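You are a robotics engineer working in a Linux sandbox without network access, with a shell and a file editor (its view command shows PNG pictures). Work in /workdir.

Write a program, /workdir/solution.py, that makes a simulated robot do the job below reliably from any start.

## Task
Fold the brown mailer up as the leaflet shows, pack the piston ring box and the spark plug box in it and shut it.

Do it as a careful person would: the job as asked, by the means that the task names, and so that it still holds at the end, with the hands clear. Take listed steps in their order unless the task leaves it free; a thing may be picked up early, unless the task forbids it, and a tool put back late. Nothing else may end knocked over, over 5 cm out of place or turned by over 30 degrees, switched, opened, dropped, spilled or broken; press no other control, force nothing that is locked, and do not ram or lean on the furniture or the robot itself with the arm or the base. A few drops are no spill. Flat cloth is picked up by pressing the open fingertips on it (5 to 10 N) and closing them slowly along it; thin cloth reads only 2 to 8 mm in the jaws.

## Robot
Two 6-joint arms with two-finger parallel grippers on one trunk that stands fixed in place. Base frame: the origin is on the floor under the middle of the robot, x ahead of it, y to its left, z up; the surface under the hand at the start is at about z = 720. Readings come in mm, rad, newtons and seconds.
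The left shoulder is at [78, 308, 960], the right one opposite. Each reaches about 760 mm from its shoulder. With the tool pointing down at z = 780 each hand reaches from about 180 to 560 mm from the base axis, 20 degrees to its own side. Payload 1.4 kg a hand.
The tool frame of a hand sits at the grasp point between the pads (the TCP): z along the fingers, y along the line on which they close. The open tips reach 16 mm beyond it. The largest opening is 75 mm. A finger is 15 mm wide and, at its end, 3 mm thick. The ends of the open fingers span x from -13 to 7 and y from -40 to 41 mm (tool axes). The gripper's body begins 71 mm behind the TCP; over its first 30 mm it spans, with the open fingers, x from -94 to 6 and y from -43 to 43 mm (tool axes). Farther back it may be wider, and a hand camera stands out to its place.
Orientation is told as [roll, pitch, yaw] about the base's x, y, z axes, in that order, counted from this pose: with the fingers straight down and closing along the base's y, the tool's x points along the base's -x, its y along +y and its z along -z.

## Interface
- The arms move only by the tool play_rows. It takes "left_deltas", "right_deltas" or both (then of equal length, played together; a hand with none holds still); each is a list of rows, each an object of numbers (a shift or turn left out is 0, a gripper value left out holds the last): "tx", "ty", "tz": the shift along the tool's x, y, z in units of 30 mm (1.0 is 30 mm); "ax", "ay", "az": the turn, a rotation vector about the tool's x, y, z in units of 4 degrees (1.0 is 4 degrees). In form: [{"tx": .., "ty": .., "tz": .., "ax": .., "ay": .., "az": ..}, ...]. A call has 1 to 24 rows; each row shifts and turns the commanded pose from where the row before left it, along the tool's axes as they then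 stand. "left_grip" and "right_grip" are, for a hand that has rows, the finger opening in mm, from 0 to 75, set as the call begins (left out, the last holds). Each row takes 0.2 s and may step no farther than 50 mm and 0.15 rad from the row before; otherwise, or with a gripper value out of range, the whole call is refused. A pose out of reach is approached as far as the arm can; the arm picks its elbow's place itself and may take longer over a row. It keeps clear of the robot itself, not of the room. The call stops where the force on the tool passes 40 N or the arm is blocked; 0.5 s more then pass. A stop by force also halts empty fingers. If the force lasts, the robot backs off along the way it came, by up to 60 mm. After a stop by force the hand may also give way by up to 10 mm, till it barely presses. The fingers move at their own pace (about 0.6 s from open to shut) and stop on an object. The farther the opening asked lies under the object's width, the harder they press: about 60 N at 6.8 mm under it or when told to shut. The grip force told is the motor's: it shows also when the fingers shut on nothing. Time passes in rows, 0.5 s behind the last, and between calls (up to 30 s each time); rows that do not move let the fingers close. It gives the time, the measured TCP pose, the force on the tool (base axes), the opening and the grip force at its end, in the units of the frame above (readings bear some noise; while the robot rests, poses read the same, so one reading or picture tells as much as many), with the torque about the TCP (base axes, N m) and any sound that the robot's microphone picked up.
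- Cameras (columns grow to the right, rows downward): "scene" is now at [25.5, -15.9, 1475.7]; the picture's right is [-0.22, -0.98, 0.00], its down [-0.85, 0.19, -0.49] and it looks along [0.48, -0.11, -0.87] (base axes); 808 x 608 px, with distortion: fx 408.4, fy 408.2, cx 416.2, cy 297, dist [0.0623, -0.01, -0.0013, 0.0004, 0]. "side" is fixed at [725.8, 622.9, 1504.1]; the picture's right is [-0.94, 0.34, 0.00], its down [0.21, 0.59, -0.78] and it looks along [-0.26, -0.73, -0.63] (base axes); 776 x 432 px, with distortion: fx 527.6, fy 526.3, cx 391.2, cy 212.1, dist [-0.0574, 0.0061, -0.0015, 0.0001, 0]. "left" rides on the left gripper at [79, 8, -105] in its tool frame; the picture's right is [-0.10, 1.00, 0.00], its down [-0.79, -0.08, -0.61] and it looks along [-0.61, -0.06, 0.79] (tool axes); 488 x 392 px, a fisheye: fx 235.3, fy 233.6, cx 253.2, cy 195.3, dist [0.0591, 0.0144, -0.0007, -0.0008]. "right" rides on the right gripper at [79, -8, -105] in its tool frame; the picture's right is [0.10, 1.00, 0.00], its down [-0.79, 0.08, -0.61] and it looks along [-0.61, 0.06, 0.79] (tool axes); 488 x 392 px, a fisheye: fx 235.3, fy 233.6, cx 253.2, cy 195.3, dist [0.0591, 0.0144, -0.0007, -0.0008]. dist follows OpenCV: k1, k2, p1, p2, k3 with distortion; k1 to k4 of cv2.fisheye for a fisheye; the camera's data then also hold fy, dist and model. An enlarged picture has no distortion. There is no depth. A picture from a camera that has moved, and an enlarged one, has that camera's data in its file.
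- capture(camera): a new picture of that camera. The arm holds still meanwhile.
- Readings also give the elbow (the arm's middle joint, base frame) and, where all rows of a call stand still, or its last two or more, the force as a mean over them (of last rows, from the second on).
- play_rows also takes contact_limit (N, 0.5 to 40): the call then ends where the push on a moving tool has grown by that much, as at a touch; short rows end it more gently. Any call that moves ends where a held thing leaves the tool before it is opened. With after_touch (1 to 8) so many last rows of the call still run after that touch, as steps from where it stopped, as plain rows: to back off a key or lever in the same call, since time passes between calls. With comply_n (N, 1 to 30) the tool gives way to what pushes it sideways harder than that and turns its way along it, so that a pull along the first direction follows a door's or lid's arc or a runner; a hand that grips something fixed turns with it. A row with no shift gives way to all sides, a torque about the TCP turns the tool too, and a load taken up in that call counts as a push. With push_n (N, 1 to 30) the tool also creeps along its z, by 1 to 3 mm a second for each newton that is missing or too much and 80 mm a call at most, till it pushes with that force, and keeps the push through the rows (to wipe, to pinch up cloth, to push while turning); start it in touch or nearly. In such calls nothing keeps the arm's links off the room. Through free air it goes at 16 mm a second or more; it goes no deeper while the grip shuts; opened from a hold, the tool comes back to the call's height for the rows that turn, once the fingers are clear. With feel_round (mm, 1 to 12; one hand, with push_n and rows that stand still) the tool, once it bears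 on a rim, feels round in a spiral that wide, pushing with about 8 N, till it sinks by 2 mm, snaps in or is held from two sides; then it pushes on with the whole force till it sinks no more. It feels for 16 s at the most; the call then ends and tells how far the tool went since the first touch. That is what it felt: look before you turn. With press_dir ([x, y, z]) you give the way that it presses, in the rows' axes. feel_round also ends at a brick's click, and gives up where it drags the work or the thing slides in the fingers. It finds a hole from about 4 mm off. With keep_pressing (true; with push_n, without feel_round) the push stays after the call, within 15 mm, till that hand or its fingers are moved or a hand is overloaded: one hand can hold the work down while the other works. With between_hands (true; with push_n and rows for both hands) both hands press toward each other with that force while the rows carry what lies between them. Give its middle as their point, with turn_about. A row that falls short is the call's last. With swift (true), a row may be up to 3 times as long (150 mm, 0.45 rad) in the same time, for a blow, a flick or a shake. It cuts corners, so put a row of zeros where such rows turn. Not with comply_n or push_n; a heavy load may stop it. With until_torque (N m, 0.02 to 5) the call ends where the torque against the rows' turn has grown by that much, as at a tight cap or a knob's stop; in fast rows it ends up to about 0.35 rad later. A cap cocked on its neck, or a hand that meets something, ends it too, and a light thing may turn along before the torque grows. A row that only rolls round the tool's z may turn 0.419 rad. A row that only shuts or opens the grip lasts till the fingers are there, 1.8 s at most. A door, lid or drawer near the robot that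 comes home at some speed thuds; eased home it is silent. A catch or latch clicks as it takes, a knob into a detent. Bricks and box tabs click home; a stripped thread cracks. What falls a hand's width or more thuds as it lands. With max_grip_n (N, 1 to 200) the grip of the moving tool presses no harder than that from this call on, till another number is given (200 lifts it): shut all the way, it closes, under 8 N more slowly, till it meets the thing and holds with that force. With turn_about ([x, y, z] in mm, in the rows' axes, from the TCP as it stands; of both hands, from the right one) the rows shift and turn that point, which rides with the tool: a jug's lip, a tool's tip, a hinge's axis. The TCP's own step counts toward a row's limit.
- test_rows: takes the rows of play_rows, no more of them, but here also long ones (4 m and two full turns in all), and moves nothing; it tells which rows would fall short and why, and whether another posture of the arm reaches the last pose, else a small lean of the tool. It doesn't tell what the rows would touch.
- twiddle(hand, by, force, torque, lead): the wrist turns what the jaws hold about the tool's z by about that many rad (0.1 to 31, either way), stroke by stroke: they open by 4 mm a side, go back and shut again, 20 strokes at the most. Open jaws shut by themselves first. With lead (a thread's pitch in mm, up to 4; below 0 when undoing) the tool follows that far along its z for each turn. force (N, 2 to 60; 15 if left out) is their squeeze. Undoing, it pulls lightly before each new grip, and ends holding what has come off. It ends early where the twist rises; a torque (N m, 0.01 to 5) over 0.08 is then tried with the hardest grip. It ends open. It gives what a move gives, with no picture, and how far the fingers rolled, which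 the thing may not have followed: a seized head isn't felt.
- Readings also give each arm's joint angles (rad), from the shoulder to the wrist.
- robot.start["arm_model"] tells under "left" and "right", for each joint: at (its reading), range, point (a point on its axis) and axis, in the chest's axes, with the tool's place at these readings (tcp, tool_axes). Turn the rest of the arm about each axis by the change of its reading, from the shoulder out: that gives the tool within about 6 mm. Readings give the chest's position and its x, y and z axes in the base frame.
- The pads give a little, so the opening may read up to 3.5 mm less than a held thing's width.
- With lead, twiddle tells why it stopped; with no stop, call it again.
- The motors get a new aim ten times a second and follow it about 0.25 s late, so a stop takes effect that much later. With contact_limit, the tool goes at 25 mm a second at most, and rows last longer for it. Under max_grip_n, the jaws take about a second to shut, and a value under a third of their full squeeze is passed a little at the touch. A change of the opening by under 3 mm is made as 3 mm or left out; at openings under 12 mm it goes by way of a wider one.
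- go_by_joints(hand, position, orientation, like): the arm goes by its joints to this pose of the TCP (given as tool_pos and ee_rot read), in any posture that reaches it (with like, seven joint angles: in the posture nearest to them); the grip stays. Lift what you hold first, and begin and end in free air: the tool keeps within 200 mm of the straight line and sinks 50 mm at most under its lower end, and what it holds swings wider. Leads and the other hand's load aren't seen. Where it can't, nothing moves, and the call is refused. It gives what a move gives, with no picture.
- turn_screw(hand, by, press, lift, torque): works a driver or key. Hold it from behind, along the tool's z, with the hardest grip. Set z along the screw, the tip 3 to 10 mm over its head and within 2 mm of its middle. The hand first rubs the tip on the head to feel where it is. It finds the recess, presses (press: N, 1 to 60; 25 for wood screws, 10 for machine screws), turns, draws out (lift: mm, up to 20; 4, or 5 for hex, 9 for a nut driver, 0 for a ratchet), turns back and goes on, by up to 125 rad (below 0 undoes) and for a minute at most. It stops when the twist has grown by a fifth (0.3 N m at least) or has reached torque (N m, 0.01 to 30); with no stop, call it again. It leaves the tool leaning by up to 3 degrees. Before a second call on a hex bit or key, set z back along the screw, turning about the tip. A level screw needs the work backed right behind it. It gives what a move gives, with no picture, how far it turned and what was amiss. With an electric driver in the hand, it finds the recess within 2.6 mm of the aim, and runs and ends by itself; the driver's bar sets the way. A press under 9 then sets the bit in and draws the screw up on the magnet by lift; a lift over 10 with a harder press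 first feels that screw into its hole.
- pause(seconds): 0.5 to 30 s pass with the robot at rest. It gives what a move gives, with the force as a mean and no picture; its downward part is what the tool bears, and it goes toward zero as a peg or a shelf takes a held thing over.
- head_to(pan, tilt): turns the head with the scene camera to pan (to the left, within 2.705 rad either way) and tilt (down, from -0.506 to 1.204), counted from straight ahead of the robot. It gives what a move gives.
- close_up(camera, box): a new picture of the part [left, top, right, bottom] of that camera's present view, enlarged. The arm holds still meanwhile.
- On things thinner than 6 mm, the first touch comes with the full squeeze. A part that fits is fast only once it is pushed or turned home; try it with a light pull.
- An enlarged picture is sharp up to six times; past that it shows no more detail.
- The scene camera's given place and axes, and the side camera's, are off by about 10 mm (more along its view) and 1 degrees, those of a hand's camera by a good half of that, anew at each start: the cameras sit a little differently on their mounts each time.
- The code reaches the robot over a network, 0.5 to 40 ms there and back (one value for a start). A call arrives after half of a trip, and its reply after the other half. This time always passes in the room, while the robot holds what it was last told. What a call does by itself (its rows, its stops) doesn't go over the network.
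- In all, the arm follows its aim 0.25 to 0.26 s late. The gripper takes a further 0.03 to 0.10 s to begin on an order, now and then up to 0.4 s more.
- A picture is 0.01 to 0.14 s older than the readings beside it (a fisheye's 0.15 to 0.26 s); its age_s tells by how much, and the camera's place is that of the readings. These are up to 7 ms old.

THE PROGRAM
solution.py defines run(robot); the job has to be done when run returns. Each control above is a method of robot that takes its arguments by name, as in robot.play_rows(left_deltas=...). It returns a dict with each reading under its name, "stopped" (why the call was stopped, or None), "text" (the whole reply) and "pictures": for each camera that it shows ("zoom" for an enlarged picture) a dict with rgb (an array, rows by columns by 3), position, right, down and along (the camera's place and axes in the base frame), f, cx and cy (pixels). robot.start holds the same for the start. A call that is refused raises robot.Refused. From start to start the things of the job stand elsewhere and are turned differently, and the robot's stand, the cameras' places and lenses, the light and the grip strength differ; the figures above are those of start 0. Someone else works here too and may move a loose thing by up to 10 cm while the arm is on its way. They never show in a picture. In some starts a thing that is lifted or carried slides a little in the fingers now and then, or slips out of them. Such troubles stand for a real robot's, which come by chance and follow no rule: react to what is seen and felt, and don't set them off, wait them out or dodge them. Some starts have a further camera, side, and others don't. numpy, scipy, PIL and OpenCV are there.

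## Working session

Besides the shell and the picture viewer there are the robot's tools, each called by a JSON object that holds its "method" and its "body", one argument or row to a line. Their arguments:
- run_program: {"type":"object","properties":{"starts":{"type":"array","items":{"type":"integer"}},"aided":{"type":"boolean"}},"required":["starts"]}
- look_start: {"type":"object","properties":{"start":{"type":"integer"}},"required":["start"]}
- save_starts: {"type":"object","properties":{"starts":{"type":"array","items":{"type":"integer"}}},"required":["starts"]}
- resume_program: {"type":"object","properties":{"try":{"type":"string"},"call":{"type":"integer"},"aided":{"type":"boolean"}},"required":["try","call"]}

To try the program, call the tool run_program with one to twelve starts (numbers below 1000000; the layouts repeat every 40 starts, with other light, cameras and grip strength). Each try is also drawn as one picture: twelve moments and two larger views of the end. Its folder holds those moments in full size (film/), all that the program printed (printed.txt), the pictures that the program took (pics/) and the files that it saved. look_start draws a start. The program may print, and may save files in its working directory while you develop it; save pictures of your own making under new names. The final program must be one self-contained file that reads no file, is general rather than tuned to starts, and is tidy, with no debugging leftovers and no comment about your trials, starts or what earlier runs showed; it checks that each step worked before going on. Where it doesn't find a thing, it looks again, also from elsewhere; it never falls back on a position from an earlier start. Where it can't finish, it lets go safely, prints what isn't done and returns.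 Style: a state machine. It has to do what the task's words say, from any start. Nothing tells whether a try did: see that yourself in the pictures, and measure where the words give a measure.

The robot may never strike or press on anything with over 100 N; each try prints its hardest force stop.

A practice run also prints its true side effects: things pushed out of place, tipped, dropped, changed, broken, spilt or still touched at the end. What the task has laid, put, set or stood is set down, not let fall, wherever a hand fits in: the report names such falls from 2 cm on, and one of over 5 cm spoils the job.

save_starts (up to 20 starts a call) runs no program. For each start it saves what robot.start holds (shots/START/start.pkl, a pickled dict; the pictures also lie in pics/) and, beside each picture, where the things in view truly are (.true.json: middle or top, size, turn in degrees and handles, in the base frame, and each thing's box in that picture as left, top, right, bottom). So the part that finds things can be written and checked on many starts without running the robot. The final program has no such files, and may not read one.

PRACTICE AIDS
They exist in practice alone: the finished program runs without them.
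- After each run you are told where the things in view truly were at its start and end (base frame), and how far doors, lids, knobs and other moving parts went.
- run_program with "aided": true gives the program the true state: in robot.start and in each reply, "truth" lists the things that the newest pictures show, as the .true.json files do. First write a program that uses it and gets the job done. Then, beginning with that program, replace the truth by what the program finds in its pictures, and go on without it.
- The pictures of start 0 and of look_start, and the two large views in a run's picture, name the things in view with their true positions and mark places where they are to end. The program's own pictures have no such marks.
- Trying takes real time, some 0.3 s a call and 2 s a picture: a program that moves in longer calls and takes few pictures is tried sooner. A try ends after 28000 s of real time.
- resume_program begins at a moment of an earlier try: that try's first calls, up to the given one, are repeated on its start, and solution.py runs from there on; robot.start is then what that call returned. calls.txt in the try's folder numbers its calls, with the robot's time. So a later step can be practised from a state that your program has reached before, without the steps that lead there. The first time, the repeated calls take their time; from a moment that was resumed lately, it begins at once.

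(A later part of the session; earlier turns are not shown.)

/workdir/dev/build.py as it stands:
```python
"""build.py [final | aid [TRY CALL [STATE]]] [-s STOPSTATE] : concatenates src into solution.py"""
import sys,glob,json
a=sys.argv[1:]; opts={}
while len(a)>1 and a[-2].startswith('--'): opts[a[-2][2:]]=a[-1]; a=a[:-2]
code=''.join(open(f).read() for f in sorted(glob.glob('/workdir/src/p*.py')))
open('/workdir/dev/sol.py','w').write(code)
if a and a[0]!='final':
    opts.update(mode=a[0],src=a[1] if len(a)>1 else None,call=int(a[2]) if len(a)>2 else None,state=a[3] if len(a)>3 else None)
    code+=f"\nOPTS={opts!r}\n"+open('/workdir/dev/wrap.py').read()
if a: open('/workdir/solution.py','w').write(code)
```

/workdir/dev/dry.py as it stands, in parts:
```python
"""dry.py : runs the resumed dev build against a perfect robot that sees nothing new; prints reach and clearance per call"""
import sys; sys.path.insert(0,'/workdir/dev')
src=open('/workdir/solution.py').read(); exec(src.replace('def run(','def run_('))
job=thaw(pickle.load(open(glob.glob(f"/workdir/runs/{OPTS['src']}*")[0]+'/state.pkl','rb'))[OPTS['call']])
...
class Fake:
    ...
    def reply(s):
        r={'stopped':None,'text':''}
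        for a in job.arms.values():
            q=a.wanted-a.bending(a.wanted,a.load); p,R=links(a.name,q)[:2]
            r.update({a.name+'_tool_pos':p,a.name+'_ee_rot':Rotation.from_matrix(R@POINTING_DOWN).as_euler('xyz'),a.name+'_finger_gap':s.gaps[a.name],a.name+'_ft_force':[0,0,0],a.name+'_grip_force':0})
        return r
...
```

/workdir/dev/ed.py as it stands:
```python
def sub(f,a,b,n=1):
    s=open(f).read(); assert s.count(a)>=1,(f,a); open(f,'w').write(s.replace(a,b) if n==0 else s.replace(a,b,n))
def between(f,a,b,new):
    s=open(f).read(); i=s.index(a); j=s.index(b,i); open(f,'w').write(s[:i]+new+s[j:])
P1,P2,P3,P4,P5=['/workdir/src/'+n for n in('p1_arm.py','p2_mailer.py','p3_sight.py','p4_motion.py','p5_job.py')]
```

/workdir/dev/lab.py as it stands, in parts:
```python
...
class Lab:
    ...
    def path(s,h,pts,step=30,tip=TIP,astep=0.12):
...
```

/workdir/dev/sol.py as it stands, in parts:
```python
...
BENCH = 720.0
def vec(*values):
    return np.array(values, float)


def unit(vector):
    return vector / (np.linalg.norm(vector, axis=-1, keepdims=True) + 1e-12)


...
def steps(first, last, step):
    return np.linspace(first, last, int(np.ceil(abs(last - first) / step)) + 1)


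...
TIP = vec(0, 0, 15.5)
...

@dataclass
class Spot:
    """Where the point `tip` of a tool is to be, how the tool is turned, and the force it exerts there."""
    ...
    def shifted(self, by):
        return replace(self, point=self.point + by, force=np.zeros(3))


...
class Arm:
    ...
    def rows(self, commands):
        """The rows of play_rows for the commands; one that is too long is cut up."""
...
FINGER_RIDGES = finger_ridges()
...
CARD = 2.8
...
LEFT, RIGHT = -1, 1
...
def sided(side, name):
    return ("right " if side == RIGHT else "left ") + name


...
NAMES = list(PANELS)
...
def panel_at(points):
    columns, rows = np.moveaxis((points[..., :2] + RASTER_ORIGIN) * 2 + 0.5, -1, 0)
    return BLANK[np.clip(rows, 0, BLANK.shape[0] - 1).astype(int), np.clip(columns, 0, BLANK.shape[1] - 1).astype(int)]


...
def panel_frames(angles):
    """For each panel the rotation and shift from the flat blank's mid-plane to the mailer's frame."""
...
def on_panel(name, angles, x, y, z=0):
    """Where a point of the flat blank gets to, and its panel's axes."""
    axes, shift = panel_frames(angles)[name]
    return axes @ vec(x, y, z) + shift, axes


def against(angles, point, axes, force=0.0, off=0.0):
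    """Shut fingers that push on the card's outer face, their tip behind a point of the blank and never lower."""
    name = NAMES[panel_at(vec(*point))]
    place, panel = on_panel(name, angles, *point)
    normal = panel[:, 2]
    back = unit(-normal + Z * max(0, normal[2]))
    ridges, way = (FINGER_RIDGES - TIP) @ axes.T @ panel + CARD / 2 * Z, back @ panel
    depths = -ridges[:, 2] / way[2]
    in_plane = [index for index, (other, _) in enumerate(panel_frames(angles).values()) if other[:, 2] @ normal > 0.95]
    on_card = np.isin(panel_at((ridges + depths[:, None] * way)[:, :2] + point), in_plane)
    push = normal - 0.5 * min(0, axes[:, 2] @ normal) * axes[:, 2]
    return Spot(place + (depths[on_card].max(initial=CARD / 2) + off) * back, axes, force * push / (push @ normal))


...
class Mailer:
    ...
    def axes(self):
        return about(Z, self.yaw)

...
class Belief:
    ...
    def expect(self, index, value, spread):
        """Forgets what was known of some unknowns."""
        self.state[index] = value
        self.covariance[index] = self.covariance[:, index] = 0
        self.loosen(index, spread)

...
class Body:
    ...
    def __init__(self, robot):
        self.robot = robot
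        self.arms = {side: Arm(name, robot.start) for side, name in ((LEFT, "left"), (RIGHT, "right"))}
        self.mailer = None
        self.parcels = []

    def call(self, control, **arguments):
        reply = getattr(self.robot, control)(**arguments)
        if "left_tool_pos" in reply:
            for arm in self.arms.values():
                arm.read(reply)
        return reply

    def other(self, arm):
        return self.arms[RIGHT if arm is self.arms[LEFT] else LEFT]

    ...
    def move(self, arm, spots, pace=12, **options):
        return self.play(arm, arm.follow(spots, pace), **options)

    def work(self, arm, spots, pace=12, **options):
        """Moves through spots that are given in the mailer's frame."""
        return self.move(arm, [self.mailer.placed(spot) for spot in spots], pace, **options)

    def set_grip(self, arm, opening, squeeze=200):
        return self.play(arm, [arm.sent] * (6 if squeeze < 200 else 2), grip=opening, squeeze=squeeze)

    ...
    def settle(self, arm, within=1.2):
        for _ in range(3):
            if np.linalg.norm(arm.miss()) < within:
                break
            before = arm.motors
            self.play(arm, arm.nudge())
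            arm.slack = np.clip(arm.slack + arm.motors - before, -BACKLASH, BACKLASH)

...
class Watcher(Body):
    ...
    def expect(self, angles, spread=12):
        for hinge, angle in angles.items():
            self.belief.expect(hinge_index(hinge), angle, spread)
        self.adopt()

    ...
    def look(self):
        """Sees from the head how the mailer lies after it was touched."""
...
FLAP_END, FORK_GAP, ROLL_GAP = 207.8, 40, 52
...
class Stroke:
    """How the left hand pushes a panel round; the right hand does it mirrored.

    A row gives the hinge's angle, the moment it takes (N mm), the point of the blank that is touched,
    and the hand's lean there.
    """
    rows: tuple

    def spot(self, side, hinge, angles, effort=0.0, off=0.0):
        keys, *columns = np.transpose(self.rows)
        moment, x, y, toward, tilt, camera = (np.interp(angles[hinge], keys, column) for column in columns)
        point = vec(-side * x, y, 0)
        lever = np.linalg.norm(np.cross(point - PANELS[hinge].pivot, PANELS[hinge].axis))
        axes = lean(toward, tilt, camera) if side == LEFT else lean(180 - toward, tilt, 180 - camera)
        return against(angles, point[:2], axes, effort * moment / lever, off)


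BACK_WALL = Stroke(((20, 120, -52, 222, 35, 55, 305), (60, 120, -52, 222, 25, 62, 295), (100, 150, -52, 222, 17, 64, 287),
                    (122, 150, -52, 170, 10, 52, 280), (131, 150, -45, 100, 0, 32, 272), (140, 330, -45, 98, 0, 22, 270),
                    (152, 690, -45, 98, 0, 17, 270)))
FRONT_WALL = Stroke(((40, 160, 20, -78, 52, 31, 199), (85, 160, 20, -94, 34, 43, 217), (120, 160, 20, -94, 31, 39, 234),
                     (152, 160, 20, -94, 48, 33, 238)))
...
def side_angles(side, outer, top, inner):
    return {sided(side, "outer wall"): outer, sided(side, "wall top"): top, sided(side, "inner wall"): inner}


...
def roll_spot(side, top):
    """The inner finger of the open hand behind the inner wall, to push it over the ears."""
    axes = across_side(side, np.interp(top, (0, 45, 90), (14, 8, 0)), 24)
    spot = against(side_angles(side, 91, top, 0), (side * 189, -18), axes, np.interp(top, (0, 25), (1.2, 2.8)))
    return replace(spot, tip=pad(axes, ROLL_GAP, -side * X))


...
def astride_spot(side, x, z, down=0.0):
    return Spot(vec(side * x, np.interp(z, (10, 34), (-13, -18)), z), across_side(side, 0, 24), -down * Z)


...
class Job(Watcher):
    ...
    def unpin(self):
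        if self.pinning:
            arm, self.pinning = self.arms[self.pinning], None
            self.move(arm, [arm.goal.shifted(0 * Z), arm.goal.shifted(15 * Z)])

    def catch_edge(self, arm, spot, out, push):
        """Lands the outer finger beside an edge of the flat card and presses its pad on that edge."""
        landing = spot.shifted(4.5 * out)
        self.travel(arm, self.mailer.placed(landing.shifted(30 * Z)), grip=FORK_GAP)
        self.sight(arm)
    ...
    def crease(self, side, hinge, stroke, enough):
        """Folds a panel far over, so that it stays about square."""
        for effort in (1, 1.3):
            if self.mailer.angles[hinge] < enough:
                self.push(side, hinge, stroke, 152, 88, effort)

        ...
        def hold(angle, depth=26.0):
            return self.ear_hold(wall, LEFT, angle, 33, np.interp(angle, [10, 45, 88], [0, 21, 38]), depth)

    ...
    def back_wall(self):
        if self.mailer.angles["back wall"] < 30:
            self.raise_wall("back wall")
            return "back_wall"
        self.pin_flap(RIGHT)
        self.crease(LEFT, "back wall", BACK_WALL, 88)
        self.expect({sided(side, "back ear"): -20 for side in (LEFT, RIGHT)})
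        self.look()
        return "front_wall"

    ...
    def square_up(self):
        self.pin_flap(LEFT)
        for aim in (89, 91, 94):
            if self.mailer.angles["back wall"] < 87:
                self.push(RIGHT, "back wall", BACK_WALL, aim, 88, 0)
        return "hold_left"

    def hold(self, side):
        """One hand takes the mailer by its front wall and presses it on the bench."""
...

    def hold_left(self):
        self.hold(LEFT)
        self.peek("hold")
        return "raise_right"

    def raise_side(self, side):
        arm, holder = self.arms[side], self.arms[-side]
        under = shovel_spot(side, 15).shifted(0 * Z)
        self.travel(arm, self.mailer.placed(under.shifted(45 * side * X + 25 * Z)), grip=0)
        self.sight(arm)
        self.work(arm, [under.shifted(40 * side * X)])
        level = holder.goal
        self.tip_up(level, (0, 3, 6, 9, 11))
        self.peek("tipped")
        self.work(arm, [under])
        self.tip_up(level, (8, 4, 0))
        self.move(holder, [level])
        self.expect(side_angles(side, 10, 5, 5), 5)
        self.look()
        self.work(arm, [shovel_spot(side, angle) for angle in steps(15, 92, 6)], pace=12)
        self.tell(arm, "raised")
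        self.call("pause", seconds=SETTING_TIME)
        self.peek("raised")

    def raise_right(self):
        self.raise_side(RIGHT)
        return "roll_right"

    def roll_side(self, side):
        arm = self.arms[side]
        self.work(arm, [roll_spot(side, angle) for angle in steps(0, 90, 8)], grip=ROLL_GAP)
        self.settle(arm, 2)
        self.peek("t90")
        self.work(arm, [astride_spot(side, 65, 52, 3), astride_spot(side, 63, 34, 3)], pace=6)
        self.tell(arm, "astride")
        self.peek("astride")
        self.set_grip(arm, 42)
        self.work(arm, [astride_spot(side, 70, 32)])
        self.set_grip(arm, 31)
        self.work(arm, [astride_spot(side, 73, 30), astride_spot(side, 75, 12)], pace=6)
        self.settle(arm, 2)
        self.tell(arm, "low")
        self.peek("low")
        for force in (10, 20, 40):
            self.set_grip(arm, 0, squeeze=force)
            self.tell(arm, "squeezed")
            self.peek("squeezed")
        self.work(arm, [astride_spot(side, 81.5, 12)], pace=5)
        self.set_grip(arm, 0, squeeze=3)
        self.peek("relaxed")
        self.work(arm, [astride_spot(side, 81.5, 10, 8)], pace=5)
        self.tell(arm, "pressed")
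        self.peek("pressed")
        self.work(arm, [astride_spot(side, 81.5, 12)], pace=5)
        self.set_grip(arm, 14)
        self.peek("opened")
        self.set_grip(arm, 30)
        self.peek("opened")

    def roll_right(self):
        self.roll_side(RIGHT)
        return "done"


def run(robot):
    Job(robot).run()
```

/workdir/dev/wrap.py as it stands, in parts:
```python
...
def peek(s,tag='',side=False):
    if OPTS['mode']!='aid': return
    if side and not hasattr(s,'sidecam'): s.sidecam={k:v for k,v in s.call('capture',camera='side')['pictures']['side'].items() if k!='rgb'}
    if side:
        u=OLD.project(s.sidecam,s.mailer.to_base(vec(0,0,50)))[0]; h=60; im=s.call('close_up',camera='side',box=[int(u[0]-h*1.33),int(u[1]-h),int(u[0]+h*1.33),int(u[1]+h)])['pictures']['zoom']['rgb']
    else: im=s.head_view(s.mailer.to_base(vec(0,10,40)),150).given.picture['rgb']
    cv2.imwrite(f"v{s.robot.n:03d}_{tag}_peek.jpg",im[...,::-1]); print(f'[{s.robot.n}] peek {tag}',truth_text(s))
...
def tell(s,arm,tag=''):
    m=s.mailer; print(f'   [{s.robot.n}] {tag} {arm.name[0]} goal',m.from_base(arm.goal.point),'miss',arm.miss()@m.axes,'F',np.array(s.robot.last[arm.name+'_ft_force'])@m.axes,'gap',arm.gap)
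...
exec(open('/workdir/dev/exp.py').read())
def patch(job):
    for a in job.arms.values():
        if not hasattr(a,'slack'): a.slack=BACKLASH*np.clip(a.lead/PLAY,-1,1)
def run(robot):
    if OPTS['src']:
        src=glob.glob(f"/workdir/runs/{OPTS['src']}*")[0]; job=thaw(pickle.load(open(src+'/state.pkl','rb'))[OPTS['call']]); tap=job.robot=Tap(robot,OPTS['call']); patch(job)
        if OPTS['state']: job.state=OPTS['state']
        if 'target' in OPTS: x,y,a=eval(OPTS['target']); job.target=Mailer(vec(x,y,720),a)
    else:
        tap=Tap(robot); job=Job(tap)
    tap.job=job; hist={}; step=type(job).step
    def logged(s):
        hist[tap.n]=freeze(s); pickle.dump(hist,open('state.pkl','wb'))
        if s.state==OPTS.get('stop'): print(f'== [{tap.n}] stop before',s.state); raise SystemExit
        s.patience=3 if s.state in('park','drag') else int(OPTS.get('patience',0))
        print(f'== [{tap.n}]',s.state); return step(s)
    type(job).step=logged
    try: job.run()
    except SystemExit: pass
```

```bash
cd /workdir
cat > /tmp/e.py <<'EOF'
import sys; sys.path.insert(0,'/workdir/dev')
from ed import *
between(P2,"def against(","@dataclass\nclass Mailer",'''def against(angles, point, axes, force=0.0, off=0.0, face=1):
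    """Shut fingers that push on the card's outer face (-1: inner), their tip at a point of the blank and never lower."""
    place, panel = on_panel(NAMES[panel_at(vec(*point))], angles, *point)
    in_plane = [index for index, (other, _) in enumerate(panel_frames(angles).values()) if other[:, 2] @ panel[:, 2] > 0.95]
    panel = panel * (1, 1, face)
    normal = panel[:, 2]
    back = unit(-normal + Z * max(0, normal[2]))
    ridges, way = (FINGER_RIDGES - TIP) @ axes.T @ panel + CARD / 2 * Z, back @ panel
    depths = -ridges[:, 2] / way[2]
    on_card = np.isin(panel_at((ridges + depths[:, None] * way)[:, :2] + point), in_plane)
    push = normal - 0.5 * min(0, axes[:, 2] @ normal) * axes[:, 2]
    return Spot(place + (depths[on_card].max(initial=CARD / 2) + off) * back, axes, force * push / (push @ normal))


''')
sub(P5,"    rows: tuple\n","    rows: tuple\n    face: int = 1\n")
sub(P5,"effort * moment / lever, off)","effort * moment / lever, off, self.face)")
sub(P5,""",
                    (152, 690, -45, 98, 0, 17, 270)))""","""))
LID_BACK = Stroke(((62, 0, -20, 232, 65, 50, 245),), face=-1)""")
sub(P5,"(140, 330, -45, 98, 0, 22, 270)))","(140, 330, -45, 98, 0, 22, 270)))")
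sub(P5,'''        for effort in (1, 1.3):
            if self.mailer.angles[hinge] < enough:
                self.push(side, hinge, stroke, 152, 88, effort)''','''        for effort in (1, 1.3):
            if self.mailer.angles[hinge] < enough:
                self.push(side, hinge, stroke, stroke.rows[-1][0], 88, effort)''')
sub(P5,'''self.crease(LEFT, "back wall", BACK_WALL, 88)
        self.expect({sided(side, "back ear"): -20 for side in (LEFT, RIGHT)})
        self.look()''','''self.expect({sided(side, "back ear"): -5 for side in (LEFT, RIGHT)})
        self.crease(LEFT, "back wall", BACK_WALL, 85.5)
        self.push(LEFT, "back wall", LID_BACK, 62, 70, 0)''')
between(P5,"    def hold_left","    def raise_side",'')
between(P5,"    def raise_right","def run(robot)",'''    def roll_side(self, side):
        """The open hand rolls the inner wall over the ears and goes down astride of it."""
        arm = self.arms[side]
        self.work(arm, [roll_spot(side, angle) for angle in steps(0, 90, 8)], grip=ROLL_GAP)
        self.settle(arm, 2)
        self.work(arm, [astride_spot(side, 65, 52, 3), astride_spot(side, 63, 34, 3)], pace=6)
        self.tell(arm, "astride")
        self.set_grip(arm, 42)
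        self.work(arm, [astride_spot(side, 70, 32)])
        self.set_grip(arm, 31)
        self.work(arm, [astride_spot(side, 73, 30), astride_spot(side, 76, 12)], pace=6)
        self.settle(arm, 2)
        self.peek("low")

    def seat_tab(self, side):
        """A squeeze slides the tab over the floor to its slot; a light grip then draws it down till it clicks."""
        arm, clicks = self.arms[side], self.clicks
        for squeeze, down in ((28, 11), (40, 14), (50, 17)):
            self.set_grip(arm, 0, squeeze=squeeze)
            self.work(arm, [astride_spot(side, 81, 13)], pace=5)
            self.set_grip(arm, 0, squeeze=down / 3)
            self.work(arm, [astride_spot(side, 81, 10, down)], pace=4)
            self.tell(arm, "pressed")
            self.peek("pressed")
            self.work(arm, [astride_spot(side, 81, 12)])
            if self.clicks > clicks:
                break
        self.set_grip(arm, 28)
        self.work(arm, [astride_spot(side, 82, 34), astride_spot(side, 82, 80)])
        self.expect(side_angles(side, 90, 84, 96), 4)

    def fold_side(self, side):
        self.hold(-side)
        self.raise_side(side)
        self.roll_side(side)
        self.seat_tab(side)
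        self.unpin()
        self.look()

    def right_side(self):
        self.fold_side(RIGHT)
        return "left_side"

    def left_side(self):
        self.fold_side(LEFT)
        return "done"


''')
sub(P5,'return "hold_left"','return "right_side"')
sub(P5,'''            arm, self.pinning = self.arms[self.pinning], None
            self.move(arm, [arm.goal.shifted(0 * Z), arm.goal.shifted(15 * Z)])''','''            arm, self.pinning = self.arms[self.pinning], None
            if arm.goal.point[2] < BENCH + 15:
                self.move(arm, [arm.goal.shifted(0 * Z), arm.goal.shifted(15 * Z)])
            else:
                self.move(arm, [arm.goal.shifted(0 * Z)])
                self.set_grip(arm, 28)
                self.move(arm, [arm.goal.shifted(48 * Z)])''')
sub(P5,'''        self.peek("tipped")
''','')
sub(P5,'''        self.peek("raised")
''','')
sub(P4,"        self.parcels = []\n","        self.parcels = []\n        self.clicks = 0\n")
sub(P4,'''        if "left_tool_pos" in reply:''','''        self.clicks += "click" in reply["text"]
        if "left_tool_pos" in reply:''')
sub('/workdir/dev/wrap.py',"def patch(job):\n","def patch(job):\n    job.clicks=getattr(job,'clicks',0)\n")
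sub('/workdir/dev/dry.py',"        s.n+=1\n","        s.n+=1; job.clicks+=1\n")
EOF
python3 /tmp/e.py; python3 dev/build.py aid 048_start5 153 back_wall; OMP_NUM_THREADS=1 python3 dev/dry.py
```

```text
== back_wall
== front_wall
== left_ears
== right_ears
== square_up
== right_side
== left_side
dry ok 105 calls 2.3 s
```

{"method": "resume_program", "body": {
  "try": "048_start5",
  "call": 153,
  "aided": true
}}

```text
start 5: the program ran to its end; ended at 731 s after 210 calls; force stops 0; side effects: none; picture: runs/063_start5/film.png
truly, at the start (base frame, mm): brown mailer middle [341.0, -71.0, 721.0], turned -121.0 degrees; piston ring box middle [530.0, 145.0, 728.0], turned -90.0 degrees; brown mailer inside top [344.0, -73.0, 723.0], turned -121.0 degrees; spark plug box middle [362.0, 154.0, 730.0], turned 167.0 degrees; brown mailer right back ear middle [353.0, -201.0, 721.0], turned to 0.0 degrees (shut 90.0, open 0.0); brown mailer right lid wing middle [426.0, -236.0, 721.0], turned to 0.0 degrees (shut 90.0, open 0.0); brown mailer back wall middle [409.0, -113.0, 721.0], turned to -0.0 degrees (shut 90.0, open 0.0); brown mailer lid middle [476.0, -154.0, 721.0], turned to -0.0 degrees (shut 90.0, open 0.0); brown mailer right outer wall middle [280.0, -170.0, 721.0], turned to -0.0 degrees (shut 90.0, open 0.0); brown mailer right wall top middle [263.0, -198.0, 721.0], turned to -0.0 degrees (shut 90.0, open 0.0); brown mailer right inner wall middle [247.0, -225.0, 721.0], turned to -0.0 degrees (shut 90.0, open 0.0); brown mailer tuck flap middle [540.0, -193.0, 721.0], turned to -0.0 degrees (shut 90.0, open 0.0); lapping stick middle [350.0, -370.0, 729.0], turned -127.0 degrees; brown mailer left inner wall middle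 [435.0, 83.0, 721.0], turned to -0.0 degrees (shut 90.0, open 0.0); brown mailer left lid wing middle [526.0, -72.0, 721.0], turned to 0.0 degrees (shut 90.0, open 0.0); brown mailer left back ear middle [462.0, -23.0, 721.0], turned to 0.0 degrees (shut 90.0, open 0.0)
truly, at the end (base frame, mm): brown mailer middle [408.0, 19.0, 721.0], turned -92.0 degrees; piston ring box middle [573.0, 386.0, 728.0], turned 9.0 degrees; brown mailer inside top [412.0, 19.0, 723.0], turned -92.0 degrees; spark plug box middle [625.0, 284.0, 730.0], turned 177.0 degrees; brown mailer left inner wall middle [412.0, 111.0, 780.0], turned to 63.4 degrees (shut 90.0, open 0.0); brown mailer left wall top middle [413.0, 140.0, 771.0], turned to 53.7 degrees (shut 90.0, open 0.0); brown mailer left front ear middle [380.0, 103.0, 752.0], turned to 88.6 degrees (shut 90.0, open 0.0); brown mailer right front ear middle [373.0, -63.0, 752.0], turned to 88.8 degrees (shut 90.0, open 0.0); brown mailer left outer wall middle [412.0, 123.0, 745.0], turned to 51.9 degrees (shut 90.0, open 0.0); brown mailer right inner wall middle [404.0, -83.0, 777.0], turned to 65.9 degrees (shut 90.0, open 0.0); brown mailer left back ear middle [442.0, 101.0, 751.0], turned to 86.5 degrees (shut 90.0, open 0.0); brown mailer left lid wing middle [472.0, 112.0, 829.0], turned to -1.4 degrees (shut 90.0, open 0.0); brown mailer front wall middle [354.0, 21.0, 750.0], turned to 83.3 degrees (shut 90.0, open 0.0); brown mailer right wall top middle [403.0, -110.0, 765.0], turned to 52.7 degrees (shut 90.0, open 0.0); brown mailer right outer wall middle [404.0, -89.0, 741.0], turned to 42.3 degrees (shut 90.0, open 0.0); brown mailer right back ear middle [436.0, -68.0, 751.0], turned to 80.5 degrees (shut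 90.0, open 0.0)
truly, parts that move: brown mailer right back ear turns from 90 (shut) to 0 (open) degrees: 0 at the start, -31.1 to 138.7 on the way, 80.5 at the end; brown mailer right lid wing turns from 90 (shut) to 0 (open) degrees: 0 at the start, -0.7 to 0 on the way, -0.7 at the end; brown mailer back wall turns from 90 (shut) to 0 (open) degrees: -0 at the start, -0 to 149 on the way, 85.5 at the end; brown mailer lid turns from 90 (shut) to 0 (open) degrees: -0 at the start, -1 to 3.1 on the way, -0.4 at the end; brown mailer right outer wall turns from 90 (shut) to 0 (open) degrees: -0 at the start, -0.7 to 90.3 on the way, 42.3 at the end; brown mailer right wall top turns from 90 (shut) to 0 (open) degrees: -0 at the start, -0.2 to 91.8 on the way, 52.7 at the end; brown mailer right inner wall turns from 90 (shut) to 0 (open) degrees: -0 at the start, -0 to 110.8 on the way, 65.9 at the end; brown mailer tuck flap turns from 90 (shut) to 0 (open) degrees: -0 at the start, -0 to 0.2 on the way, 0.2 at the end
] F [-0.3 -0.8  3.3] gap 51.9
[281] peek low box 406,23,1 -92 t0 | F=86 B=84 lfe=88 lbe=87 rfe=89 rbe=89 ro=89 rt=91 ri=70
   [285] pressed r goal [ 81. -13.  10.] miss [ 3.7 -1.9 -7. ] F [ 1.3 -1.  15.6] gap 8.7
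[286] peek pressed box 406,22,0 -92 t0 | F=86 B=84 lfe=88 lbe=87 rfe=90 rbe=90 ro=90 rt=69 ri=111
   [291] pressed r goal [ 81. -13.  10.] miss [ 4.2 -1.5 -7.3] F [ 1.  -1.8 19.5] gap 8.5
[292] peek pressed box 406,22,0 -92 t0 | F=86 B=84 lfe=88 lbe=87 rfe=90 rbe=90 ro=90 rt=70 ri=111
   [297] pressed r goal [ 81. -13.  10.] miss [ 4.3 -1.7 -7.6] F [ 1.5 -2.9 21.3] gap 8.5
[298] peek pressed box 406,22,0 -92 t0 | F=86 B=84 lfe=88 lbe=87 rfe=90 rbe=90 ro=90 rt=70 ri=110
[305] LOOK 0.78 box 406,22,0 -92 t0 | F=83[86] lfe=88 lbe=87 rfe=89 rbe=82 ro=52[90] rt=52[84] ri=64[96]
== [305] left_side
[308] sight r 0.41 corr [-0.2  6.   0.3]
[309] LOOK 0.84 box 406,22,0 -92 t0 | F=83[86] B=84 lfe=88 rfe=89 rbe=82 ro=52[90] rt=52[83] ri=64[95]
[309] sight r 0.31 corr [-0.6  3.   0.7]
   [314] hold r goal [ 48.3 -51.4  33.1] miss [ 0.7 -0.9  0.3] F [-3.4  0.3  9.7] gap 2.5
[315] LOOK 0.86 box 409,19,1 -91 t0 | F=87[90] B=83 lfe=88 lbe=87 rfe=89 rbe=81 ro=42[90] rt=53[83] ri=66[95]
[323] LOOK 0.85 box 408,19,1 -92 t0 | F=88[90] B=83 lfe=88 lbe=87 lo=11 lt=6 li=5 rfe=89 rbe=81 ro=42[90] rt=53[83] ri=66[95]
   [325] raised l goal [-81.4 -24.  123.4] miss [-0.9  0.8  1.5] F [-1.5 -1.2  1.3] gap 0.0
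   [331] astride l goal [-63. -18.  34.] miss [-0.9  1.8  4.8] F [-0.4 -1.   2.4] gap 52.4
[339] peek low box 408,18,0 -92 t0 | F=87 B=85 lfe=89 lbe=89 lo=89 lt=97 li=64 rfe=89 rbe=80 ro=42 rt=53 ri=66
   [343] pressed l goal [-81. -13.  10.] miss [-2.2 -2.2 -4.6] F [ 0.8 -1.6 15.2] gap 8.5
[344] peek pressed box 408,18,0 -92 t0 | F=87 B=86 lfe=90 lbe=90 lo=90 lt=68 li=112 rfe=89 rbe=80 ro=42 rt=53 ri=66
   [349] pressed l goal [-81. -13.  10.] miss [-2.3 -2.6 -5.3] F [-0.3  0.4 18.5] gap 8.5
[350] peek pressed box 408,19,0 -92 t0 | F=87 B=86 lfe=90 lbe=90 lo=90 lt=68 li=112 rfe=89 rbe=80 ro=42 rt=53 ri=66
   [355] pressed l goal [-81. -13.  10.] miss [-2.3 -2.7 -5.8] F [-0.2 -3.  23.5] gap 8.5
[356] peek pressed box 408,19,0 -92 t0 | F=87 B=86 lfe=90 lbe=90 lo=90 lt=69 li=111 rfe=89 rbe=80 ro=42 rt=53 ri=66
[363] LOOK 0.61 box 408,19,0 -92 t0 | F=83[90] lfe=89 lbe=86 lo=52[90] lt=54[84] li=63[96] rfe=89 rbe=80 ro=42[90] rt=53[83] ri=66[95]
[363] LOOK 0.65 box 408,19,0 -92 t0 | F=83 lfe=89 lbe=86 lo=52[93] lt=54[83] li=63[95] rfe=89 rbe=80 ro=42[90] rt=53[83] ri=66[95]
```

```bash
cd /workdir; head -48 runs/063*/printed.txt | cut -c1-170; grep -E "^\[(28[2-9]|29[0-9])" runs/063*/log.txt | cut -c1-150; grep -E "^\[(29[89]|30[0-9])" runs/061*/log.txt | cut -c1-150;  sed -n '278,292p' runs/063*/calls.txt | cut -c1-200
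```

```text
== [153] back_wall
   [160] pin r goal [190.   -0.    2.8] miss [-1.7 -2.   0.5] F [ 1.2  0.  20.9] gap 65.7
   [165] pushed l goal [-45.   17.9  36.5] miss [-1.2  3.1 -6.4] F [-1.1  2.   7.2] gap 0.0
[166] peek pushed box 392,22,0 -91 t0 | F=41 B=140 lfe=19 lbe=-6 rbe=-6
[169] LOOK 0.85 box 392,22,1 -91 t0 | B=86 lbe=-2[9] rbe=-8
   [173] pushed l goal [-45.   17.9  36.5] miss [ 1.7  6.5 -7.2] F [-1.9  3.6  9.8] gap 0.0
[174] peek pushed box 392,22,0 -90 t0 | F=41 B=143 lid=3 lfe=19 lbe=-11 rbe=-13
[177] LOOK 0.85 box 392,22,1 -90 t0 | B=89 lbe=-11[9] rbe=-15
   [184] pushed l goal [-20.  128.9 165. ] miss [1.8 2.6 2.7] F [-0.6 -1.4  0.4] gap 0.0
[185] peek pushed box 392,22,1 -90 t0 | B=64 lbe=-11 rbe=-15
[187] LOOK 0.82 box 392,22,1 -90 t0 | B=67 lbe=-11[9] rbe=-15
== [187] front_wall
   [191] pushed l goal [ 20.  -13.5  24.4] miss [-1.4  4.4 -4.4] F [-1.5 -5.2  7.8] gap 0.0
[192] peek pushed box 399,23,0 -92 t0 | F=138 B=71 lbe=-11 rfe=-3 rbe=-14
[195] LOOK 0.79 box 399,23,1 -92 t0 | F=83 B=71[69] lfe=1[19] rbe=-14
== [195] left_ears
   [200] pushed l goal [-54.6 -30.7  31.7] miss [2.9 3.  1.9] F [-2.5 -0.7  0.4] gap 0.0
[201] peek pushed box 399,23,1 -92 t0 | F=75 B=71 lfe=148 lbe=-11 rbe=-14
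[204] LOOK 0.86 box 399,23,1 -92 t0 | F=75 lfe=89 lbe=-11 rbe=-14
   [209] pushed l goal [-53.6  39.5  34.6] miss [4.9 1.1 2.7] F [-2.2 -2.   0. ] gap 0.0
[210] peek pushed box 399,23,1 -92 t0 | F=75 B=69 lfe=89 lbe=144
[213] LOOK 0.86 box 399,23,1 -92 t0 | F=75 lfe=89 lbe=87 rbe=-14
== [213] right_ears
   [221] pin l goal [-190.     0.     2.8] miss [-0.3 -3.  -4.3] F [-0.6 -1.7 23.1] gap 65.5
   [226] pushed r goal [ 54.5 -35.7  34.3] miss [-3.8  4.7  2.4] F [ 1.3 -0.5  0.1] gap 0.0
[227] peek pushed box 399,23,1 -92 t0 | F=70 B=69 lfe=89 lbe=87 rfe=149 rbe=-14
[230] LOOK 0.86 box 399,23,1 -92 t0 | F=70 lfe=89 lbe=87 rfe=89 rbe=-14
   [236] pushed r goal [53.5 41.  35. ] miss [-6.5  3.4  1.8] F [ 2.8 -3.3  0.7] gap 0.0
[237] peek pushed box 399,22,1 -92 t0 | F=70 B=69 lfe=89 rfe=89 rbe=138
[240] LOOK 0.89 box 399,22,1 -92 t0 | F=70 lfe=89 lbe=87 rfe=89 rbe=82
== [240] square_up
   [245] pushed r goal [ 52.   66.3 173.1] miss [-0.8  0.4  1.5] F [ 0.8  0.2 -0.9] gap 0.0
[246] peek pushed box 399,22,1 -92 t0 | B=91 lfe=89 lbe=87 rfe=89 rbe=82
[248] LOOK 0.88 box 399,22,1 -92 t0 | B=89 lfe=89 lbe=87 rfe=89 rbe=82
== [248] right_side
   [258] hold l goal [-43.9 -48.8  33.8] miss [ 0.1 -2.8 -2.3] F [-0.1  0.1 13.2] gap 2.7
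[259] LOOK 0.84 box 403,19,1 -93 t0 | F=86[89] B=82 lfe=88 lbe=87 rfe=89 rbe=82
[267] LOOK 0.85 box 405,23,1 -92 t0 | F=86[89] B=82 lfe=88 lbe=87 rfe=89 rbe=82 ro=9 rt=5 ri=5
   [269] raised r goal [ 81.4 -24.  123.4] miss [1.8 2.5 0.5] F [ 0.9 -0.7  0.3] gap 0.0
   [273] astride r goal [ 63. -18.  34.] miss [-1.   0.8  1.1] F [-0.3 -0.8  3.3] gap 51.9
[281] peek low box 406,23,1 -92 t0 | F=86 B=84 lfe=88 lbe=87 rfe=89 rbe=89 ro=89 rt=91 ri=70
   [285] pressed r goal [ 81. -13.  10.] miss [ 3.7 -1.9 -7. ] F [ 1.3 -1.  15.6] gap 8.7
[286] peek pressed box 406,22,0 -92 t0 | F=86 B=84 lfe=88 lbe=87 rfe=90 rbe=90 ro=90 rt=69 ri=111
   [291] pressed r goal [ 81. -13.  10.] miss [ 4.2 -1.5 -7.3] F [ 1.  -1.8 19.5] gap 8.5
[292] peek pressed box 406,22,0 -92 t0 | F=86 B=84 lfe=88 lbe=87 rfe=90 rbe=90 ro=90 rt=70 ri=111
   [297] pressed r goal [ 81. -13.  10.] miss [ 4.3 -1.7 -7.6] F [ 1.5 -2.9 21.3] gap 8.5
[298] peek pressed box 406,22,0 -92 t0 | F=86 B=84 lfe=88 lbe=87 rfe=90 rbe=90 ro=90 rt=70 ri=110
[305] LOOK 0.78 box 406,22,0 -92 t0 | F=83[86] lfe=88 lbe=87 rfe=89 rbe=82 ro=52[90] rt=52[84] ri=64[96]
[282] r n6 goal [ 76.  -13.4  12. ] ff [0. 0. 0.] miss [-3.9  0.6 -1. ] rot [0.4 0.7 0.1] F [-2.  -0.5  0. ] g 8.7 | lead [-1.1 -0.8 -0.5  1.9  1.5 -1
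[283] r n2 goal [ 81.  -13.6  13. ] ff [0. 0. 0.] miss [ 2.1 -0.6 -2. ] rot [-0.5 -0.2  0. ] F [-1.5  0.6 -0.4] g 8.7 | lead [-0.4 -0.8  0.6 -0.6 -0.3
[284] r n6 goal [ 81.  -13.6  13. ] ff [0. 0. 0.] miss [ 2.  -0.6 -1.9] rot [-0.5 -0.2  0. ] F [-1.8  0.9 -0.7] g 8.7 | lead [-0.4 -0.8  0.6 -0.6 -0.3
[285] r n7 goal [ 81. -13.  10.] ff [  0.   0. -11.] miss [ 3.7 -1.9 -7. ] rot [-0.7 -0.9 -0.2] F [ 1.3 -1.  15.6] g 8.7 | lead [-0.4  0.8  0.1 -0.6 -
[287] r n4 goal [ 81.  -13.4  12. ] ff [0. 0. 0.] miss [ 2.4 -1.8 -2.6] rot [-0.8 -0.6 -0.2] F [-1.8  0.8  0.9] g 8.7 | lead [-0.1 -0.8  0.4  0.6 -0.3
[288] r n6 goal [ 81.  -13.4  12. ] ff [0. 0. 0.] miss [ 2.2 -1.9 -2.7] rot [-0.8 -0.6 -0.2] F [-2.2  1.5  0.2] g 8.5 | lead [-0.1 -0.8  0.4  0.6 -0.3
[289] r n1 goal [ 81.  -13.6  13. ] ff [0. 0. 0.] miss [ 2.6 -2.1 -1.8] rot [-0.8 -0.7 -0.4] F [-1.6  2.2  0.3] g 8.5 | lead [ 0.1 -0.8  0.6  0.6 -0.3
[290] r n6 goal [ 81.  -13.6  13. ] ff [0. 0. 0.] miss [ 2.6 -2.1 -1.8] rot [-0.8 -0.7 -0.4] F [-1.3  0.9 -0.6] g 8.5 | lead [ 0.1 -0.8  0.6  0.6 -0.3
[291] r n8 goal [ 81. -13.  10.] ff [  0.   0. -14.] miss [ 4.2 -1.5 -7.3] rot [-0.9 -0.8 -0.3] F [ 1.  -1.8 19.5] g 8.5 | lead [-0.4  0.8  0.1 -0.6 -
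[293] r n5 goal [ 81.  -13.4  12. ] ff [0. 0. 0.] miss [ 1.3 -2.5 -2.7] rot [-0.9 -0.6 -0.2] F [-0.8  1.4 -0.2] g 8.5 | lead [-0.1 -0.8  0.4  0.6 -0.3
[294] r n6 goal [ 81.  -13.4  12. ] ff [0. 0. 0.] miss [ 1.5 -2.3 -2.6] rot [-0.9 -0.7 -0.3] F [-1.1  1.1 -0.4] g 8.5 | lead [-0.1 -0.8  0.4  0.6 -0.3
[295] r n1 goal [ 81.  -13.6  13. ] ff [0. 0. 0.] miss [ 2.6 -2.6 -1.7] rot [-0.9 -0.7 -0.5] F [-1.6  1.8  0.5] g 8.5 | lead [ 0.1 -0.8  0.6  0.6 -0.3
[296] r n6 goal [ 81.  -13.6  13. ] ff [0. 0. 0.] miss [ 2.5 -2.5 -1.8] rot [-0.9 -0.7 -0.5] F [-2.2  1.5 -0.1] g 8.5 | lead [ 0.1 -0.8  0.6  0.6 -0.3
[297] r n10 goal [ 81. -13.  10.] ff [  0.   0. -17.] miss [ 4.3 -1.7 -7.6] rot [-1.  -0.8 -0.3] F [ 1.5 -2.9 21.3] g 8.5 | lead [-0.4  0.8  0.1 -0.6 
[299] r n5 goal [ 81.  -13.4  12. ] ff [0. 0. 0.] miss [ 2.5 -1.5 -2.8] rot [-0.8 -0.5 -0.5] F [-0.3 -0.5 -0.7] g 8.5 | lead [-0.1 -0.8  0.4  0.6 -0.3
[298] r n6 goal [ 75.  -13.4  12. ] ff [0. 0. 0.] miss [ 2.   0.  -1.7] rot [ 0.1 -0.9  0.1] F [-3.2  0.3  0.3] g 23.5 | lead [-1.  -1.5  1.3  1.9  1.
[300] r n6 goal [ 75.  -13.4  12. ] ff [0. 0. 0.] miss [-4.6 -0.1 -1.8] rot [0.1 0.4 0.4] F [-2.4  0.4  0.2] g 9.1 | lead [-1.  -1.5  1.3  1.9  1.7 -1
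[302] r n6 goal [ 75.  -13.4  12. ] ff [0. 0. 0.] miss [-4.5 -0.1 -1.8] rot [-0.   0.4  0.4] F [-1.8  0.1 -0.2] g 8.5 | lead [-1.  -1.5  1.3  1.9  1.7
[304] r n2 goal [ 81.5 -13.4  12. ] ff [0. 0. 0.] miss [ 2.1 -0.4 -1.9] rot [-0.1 -0.3 -0. ] F [-0.7  0.4 -0.3] g 8.4 | lead [-0.4 -0.8  0.6 -0.6 -0.4
[305] r n6 goal [ 81.5 -13.4  12. ] ff [0. 0. 0.] miss [ 2.2 -0.3 -1.8] rot [-0.2 -0.5 -0.1] F [-0.1 -0.2  0.8] g 9.2 | lead [-0.4 -0.8  0.6 -0.6 -0.4
[307] r n4 goal [ 81.5 -13.   10. ] ff [ 0.  0. -8.] miss [ 3.9 -0.7  0.5] rot [-0.3 -0.8 -0.3] F [-0.   0.6  7.7] g 9.2 | lead [-0.4  0.8  0.3 -0.6 -
[309] r n4 goal [ 81.5 -13.4  12. ] ff [0. 0. 0.] miss [ 3.4 -0.7  4.5] rot [-0.2 -0.6 -0.2] F [-1.1  0.7 -1.6] g 9.2 | lead [-0.1 -0.8  0.6  0.6 -0.3
278 600.1 s play_rows
279 600.8 s play_rows
280 601.5 s play_rows
281 601.5 s close_up
282 604.3 s play_rows
283 605.2 s play_rows
284 606.9 s play_rows
285 608.8 s play_rows
286 608.8 s close_up
287 610.2 s play_rows
288 611.9 s play_rows
289 612.6 s play_rows
290 614.3 s play_rows
291 616.4 s play_rows
292 616.4 s close_up
```

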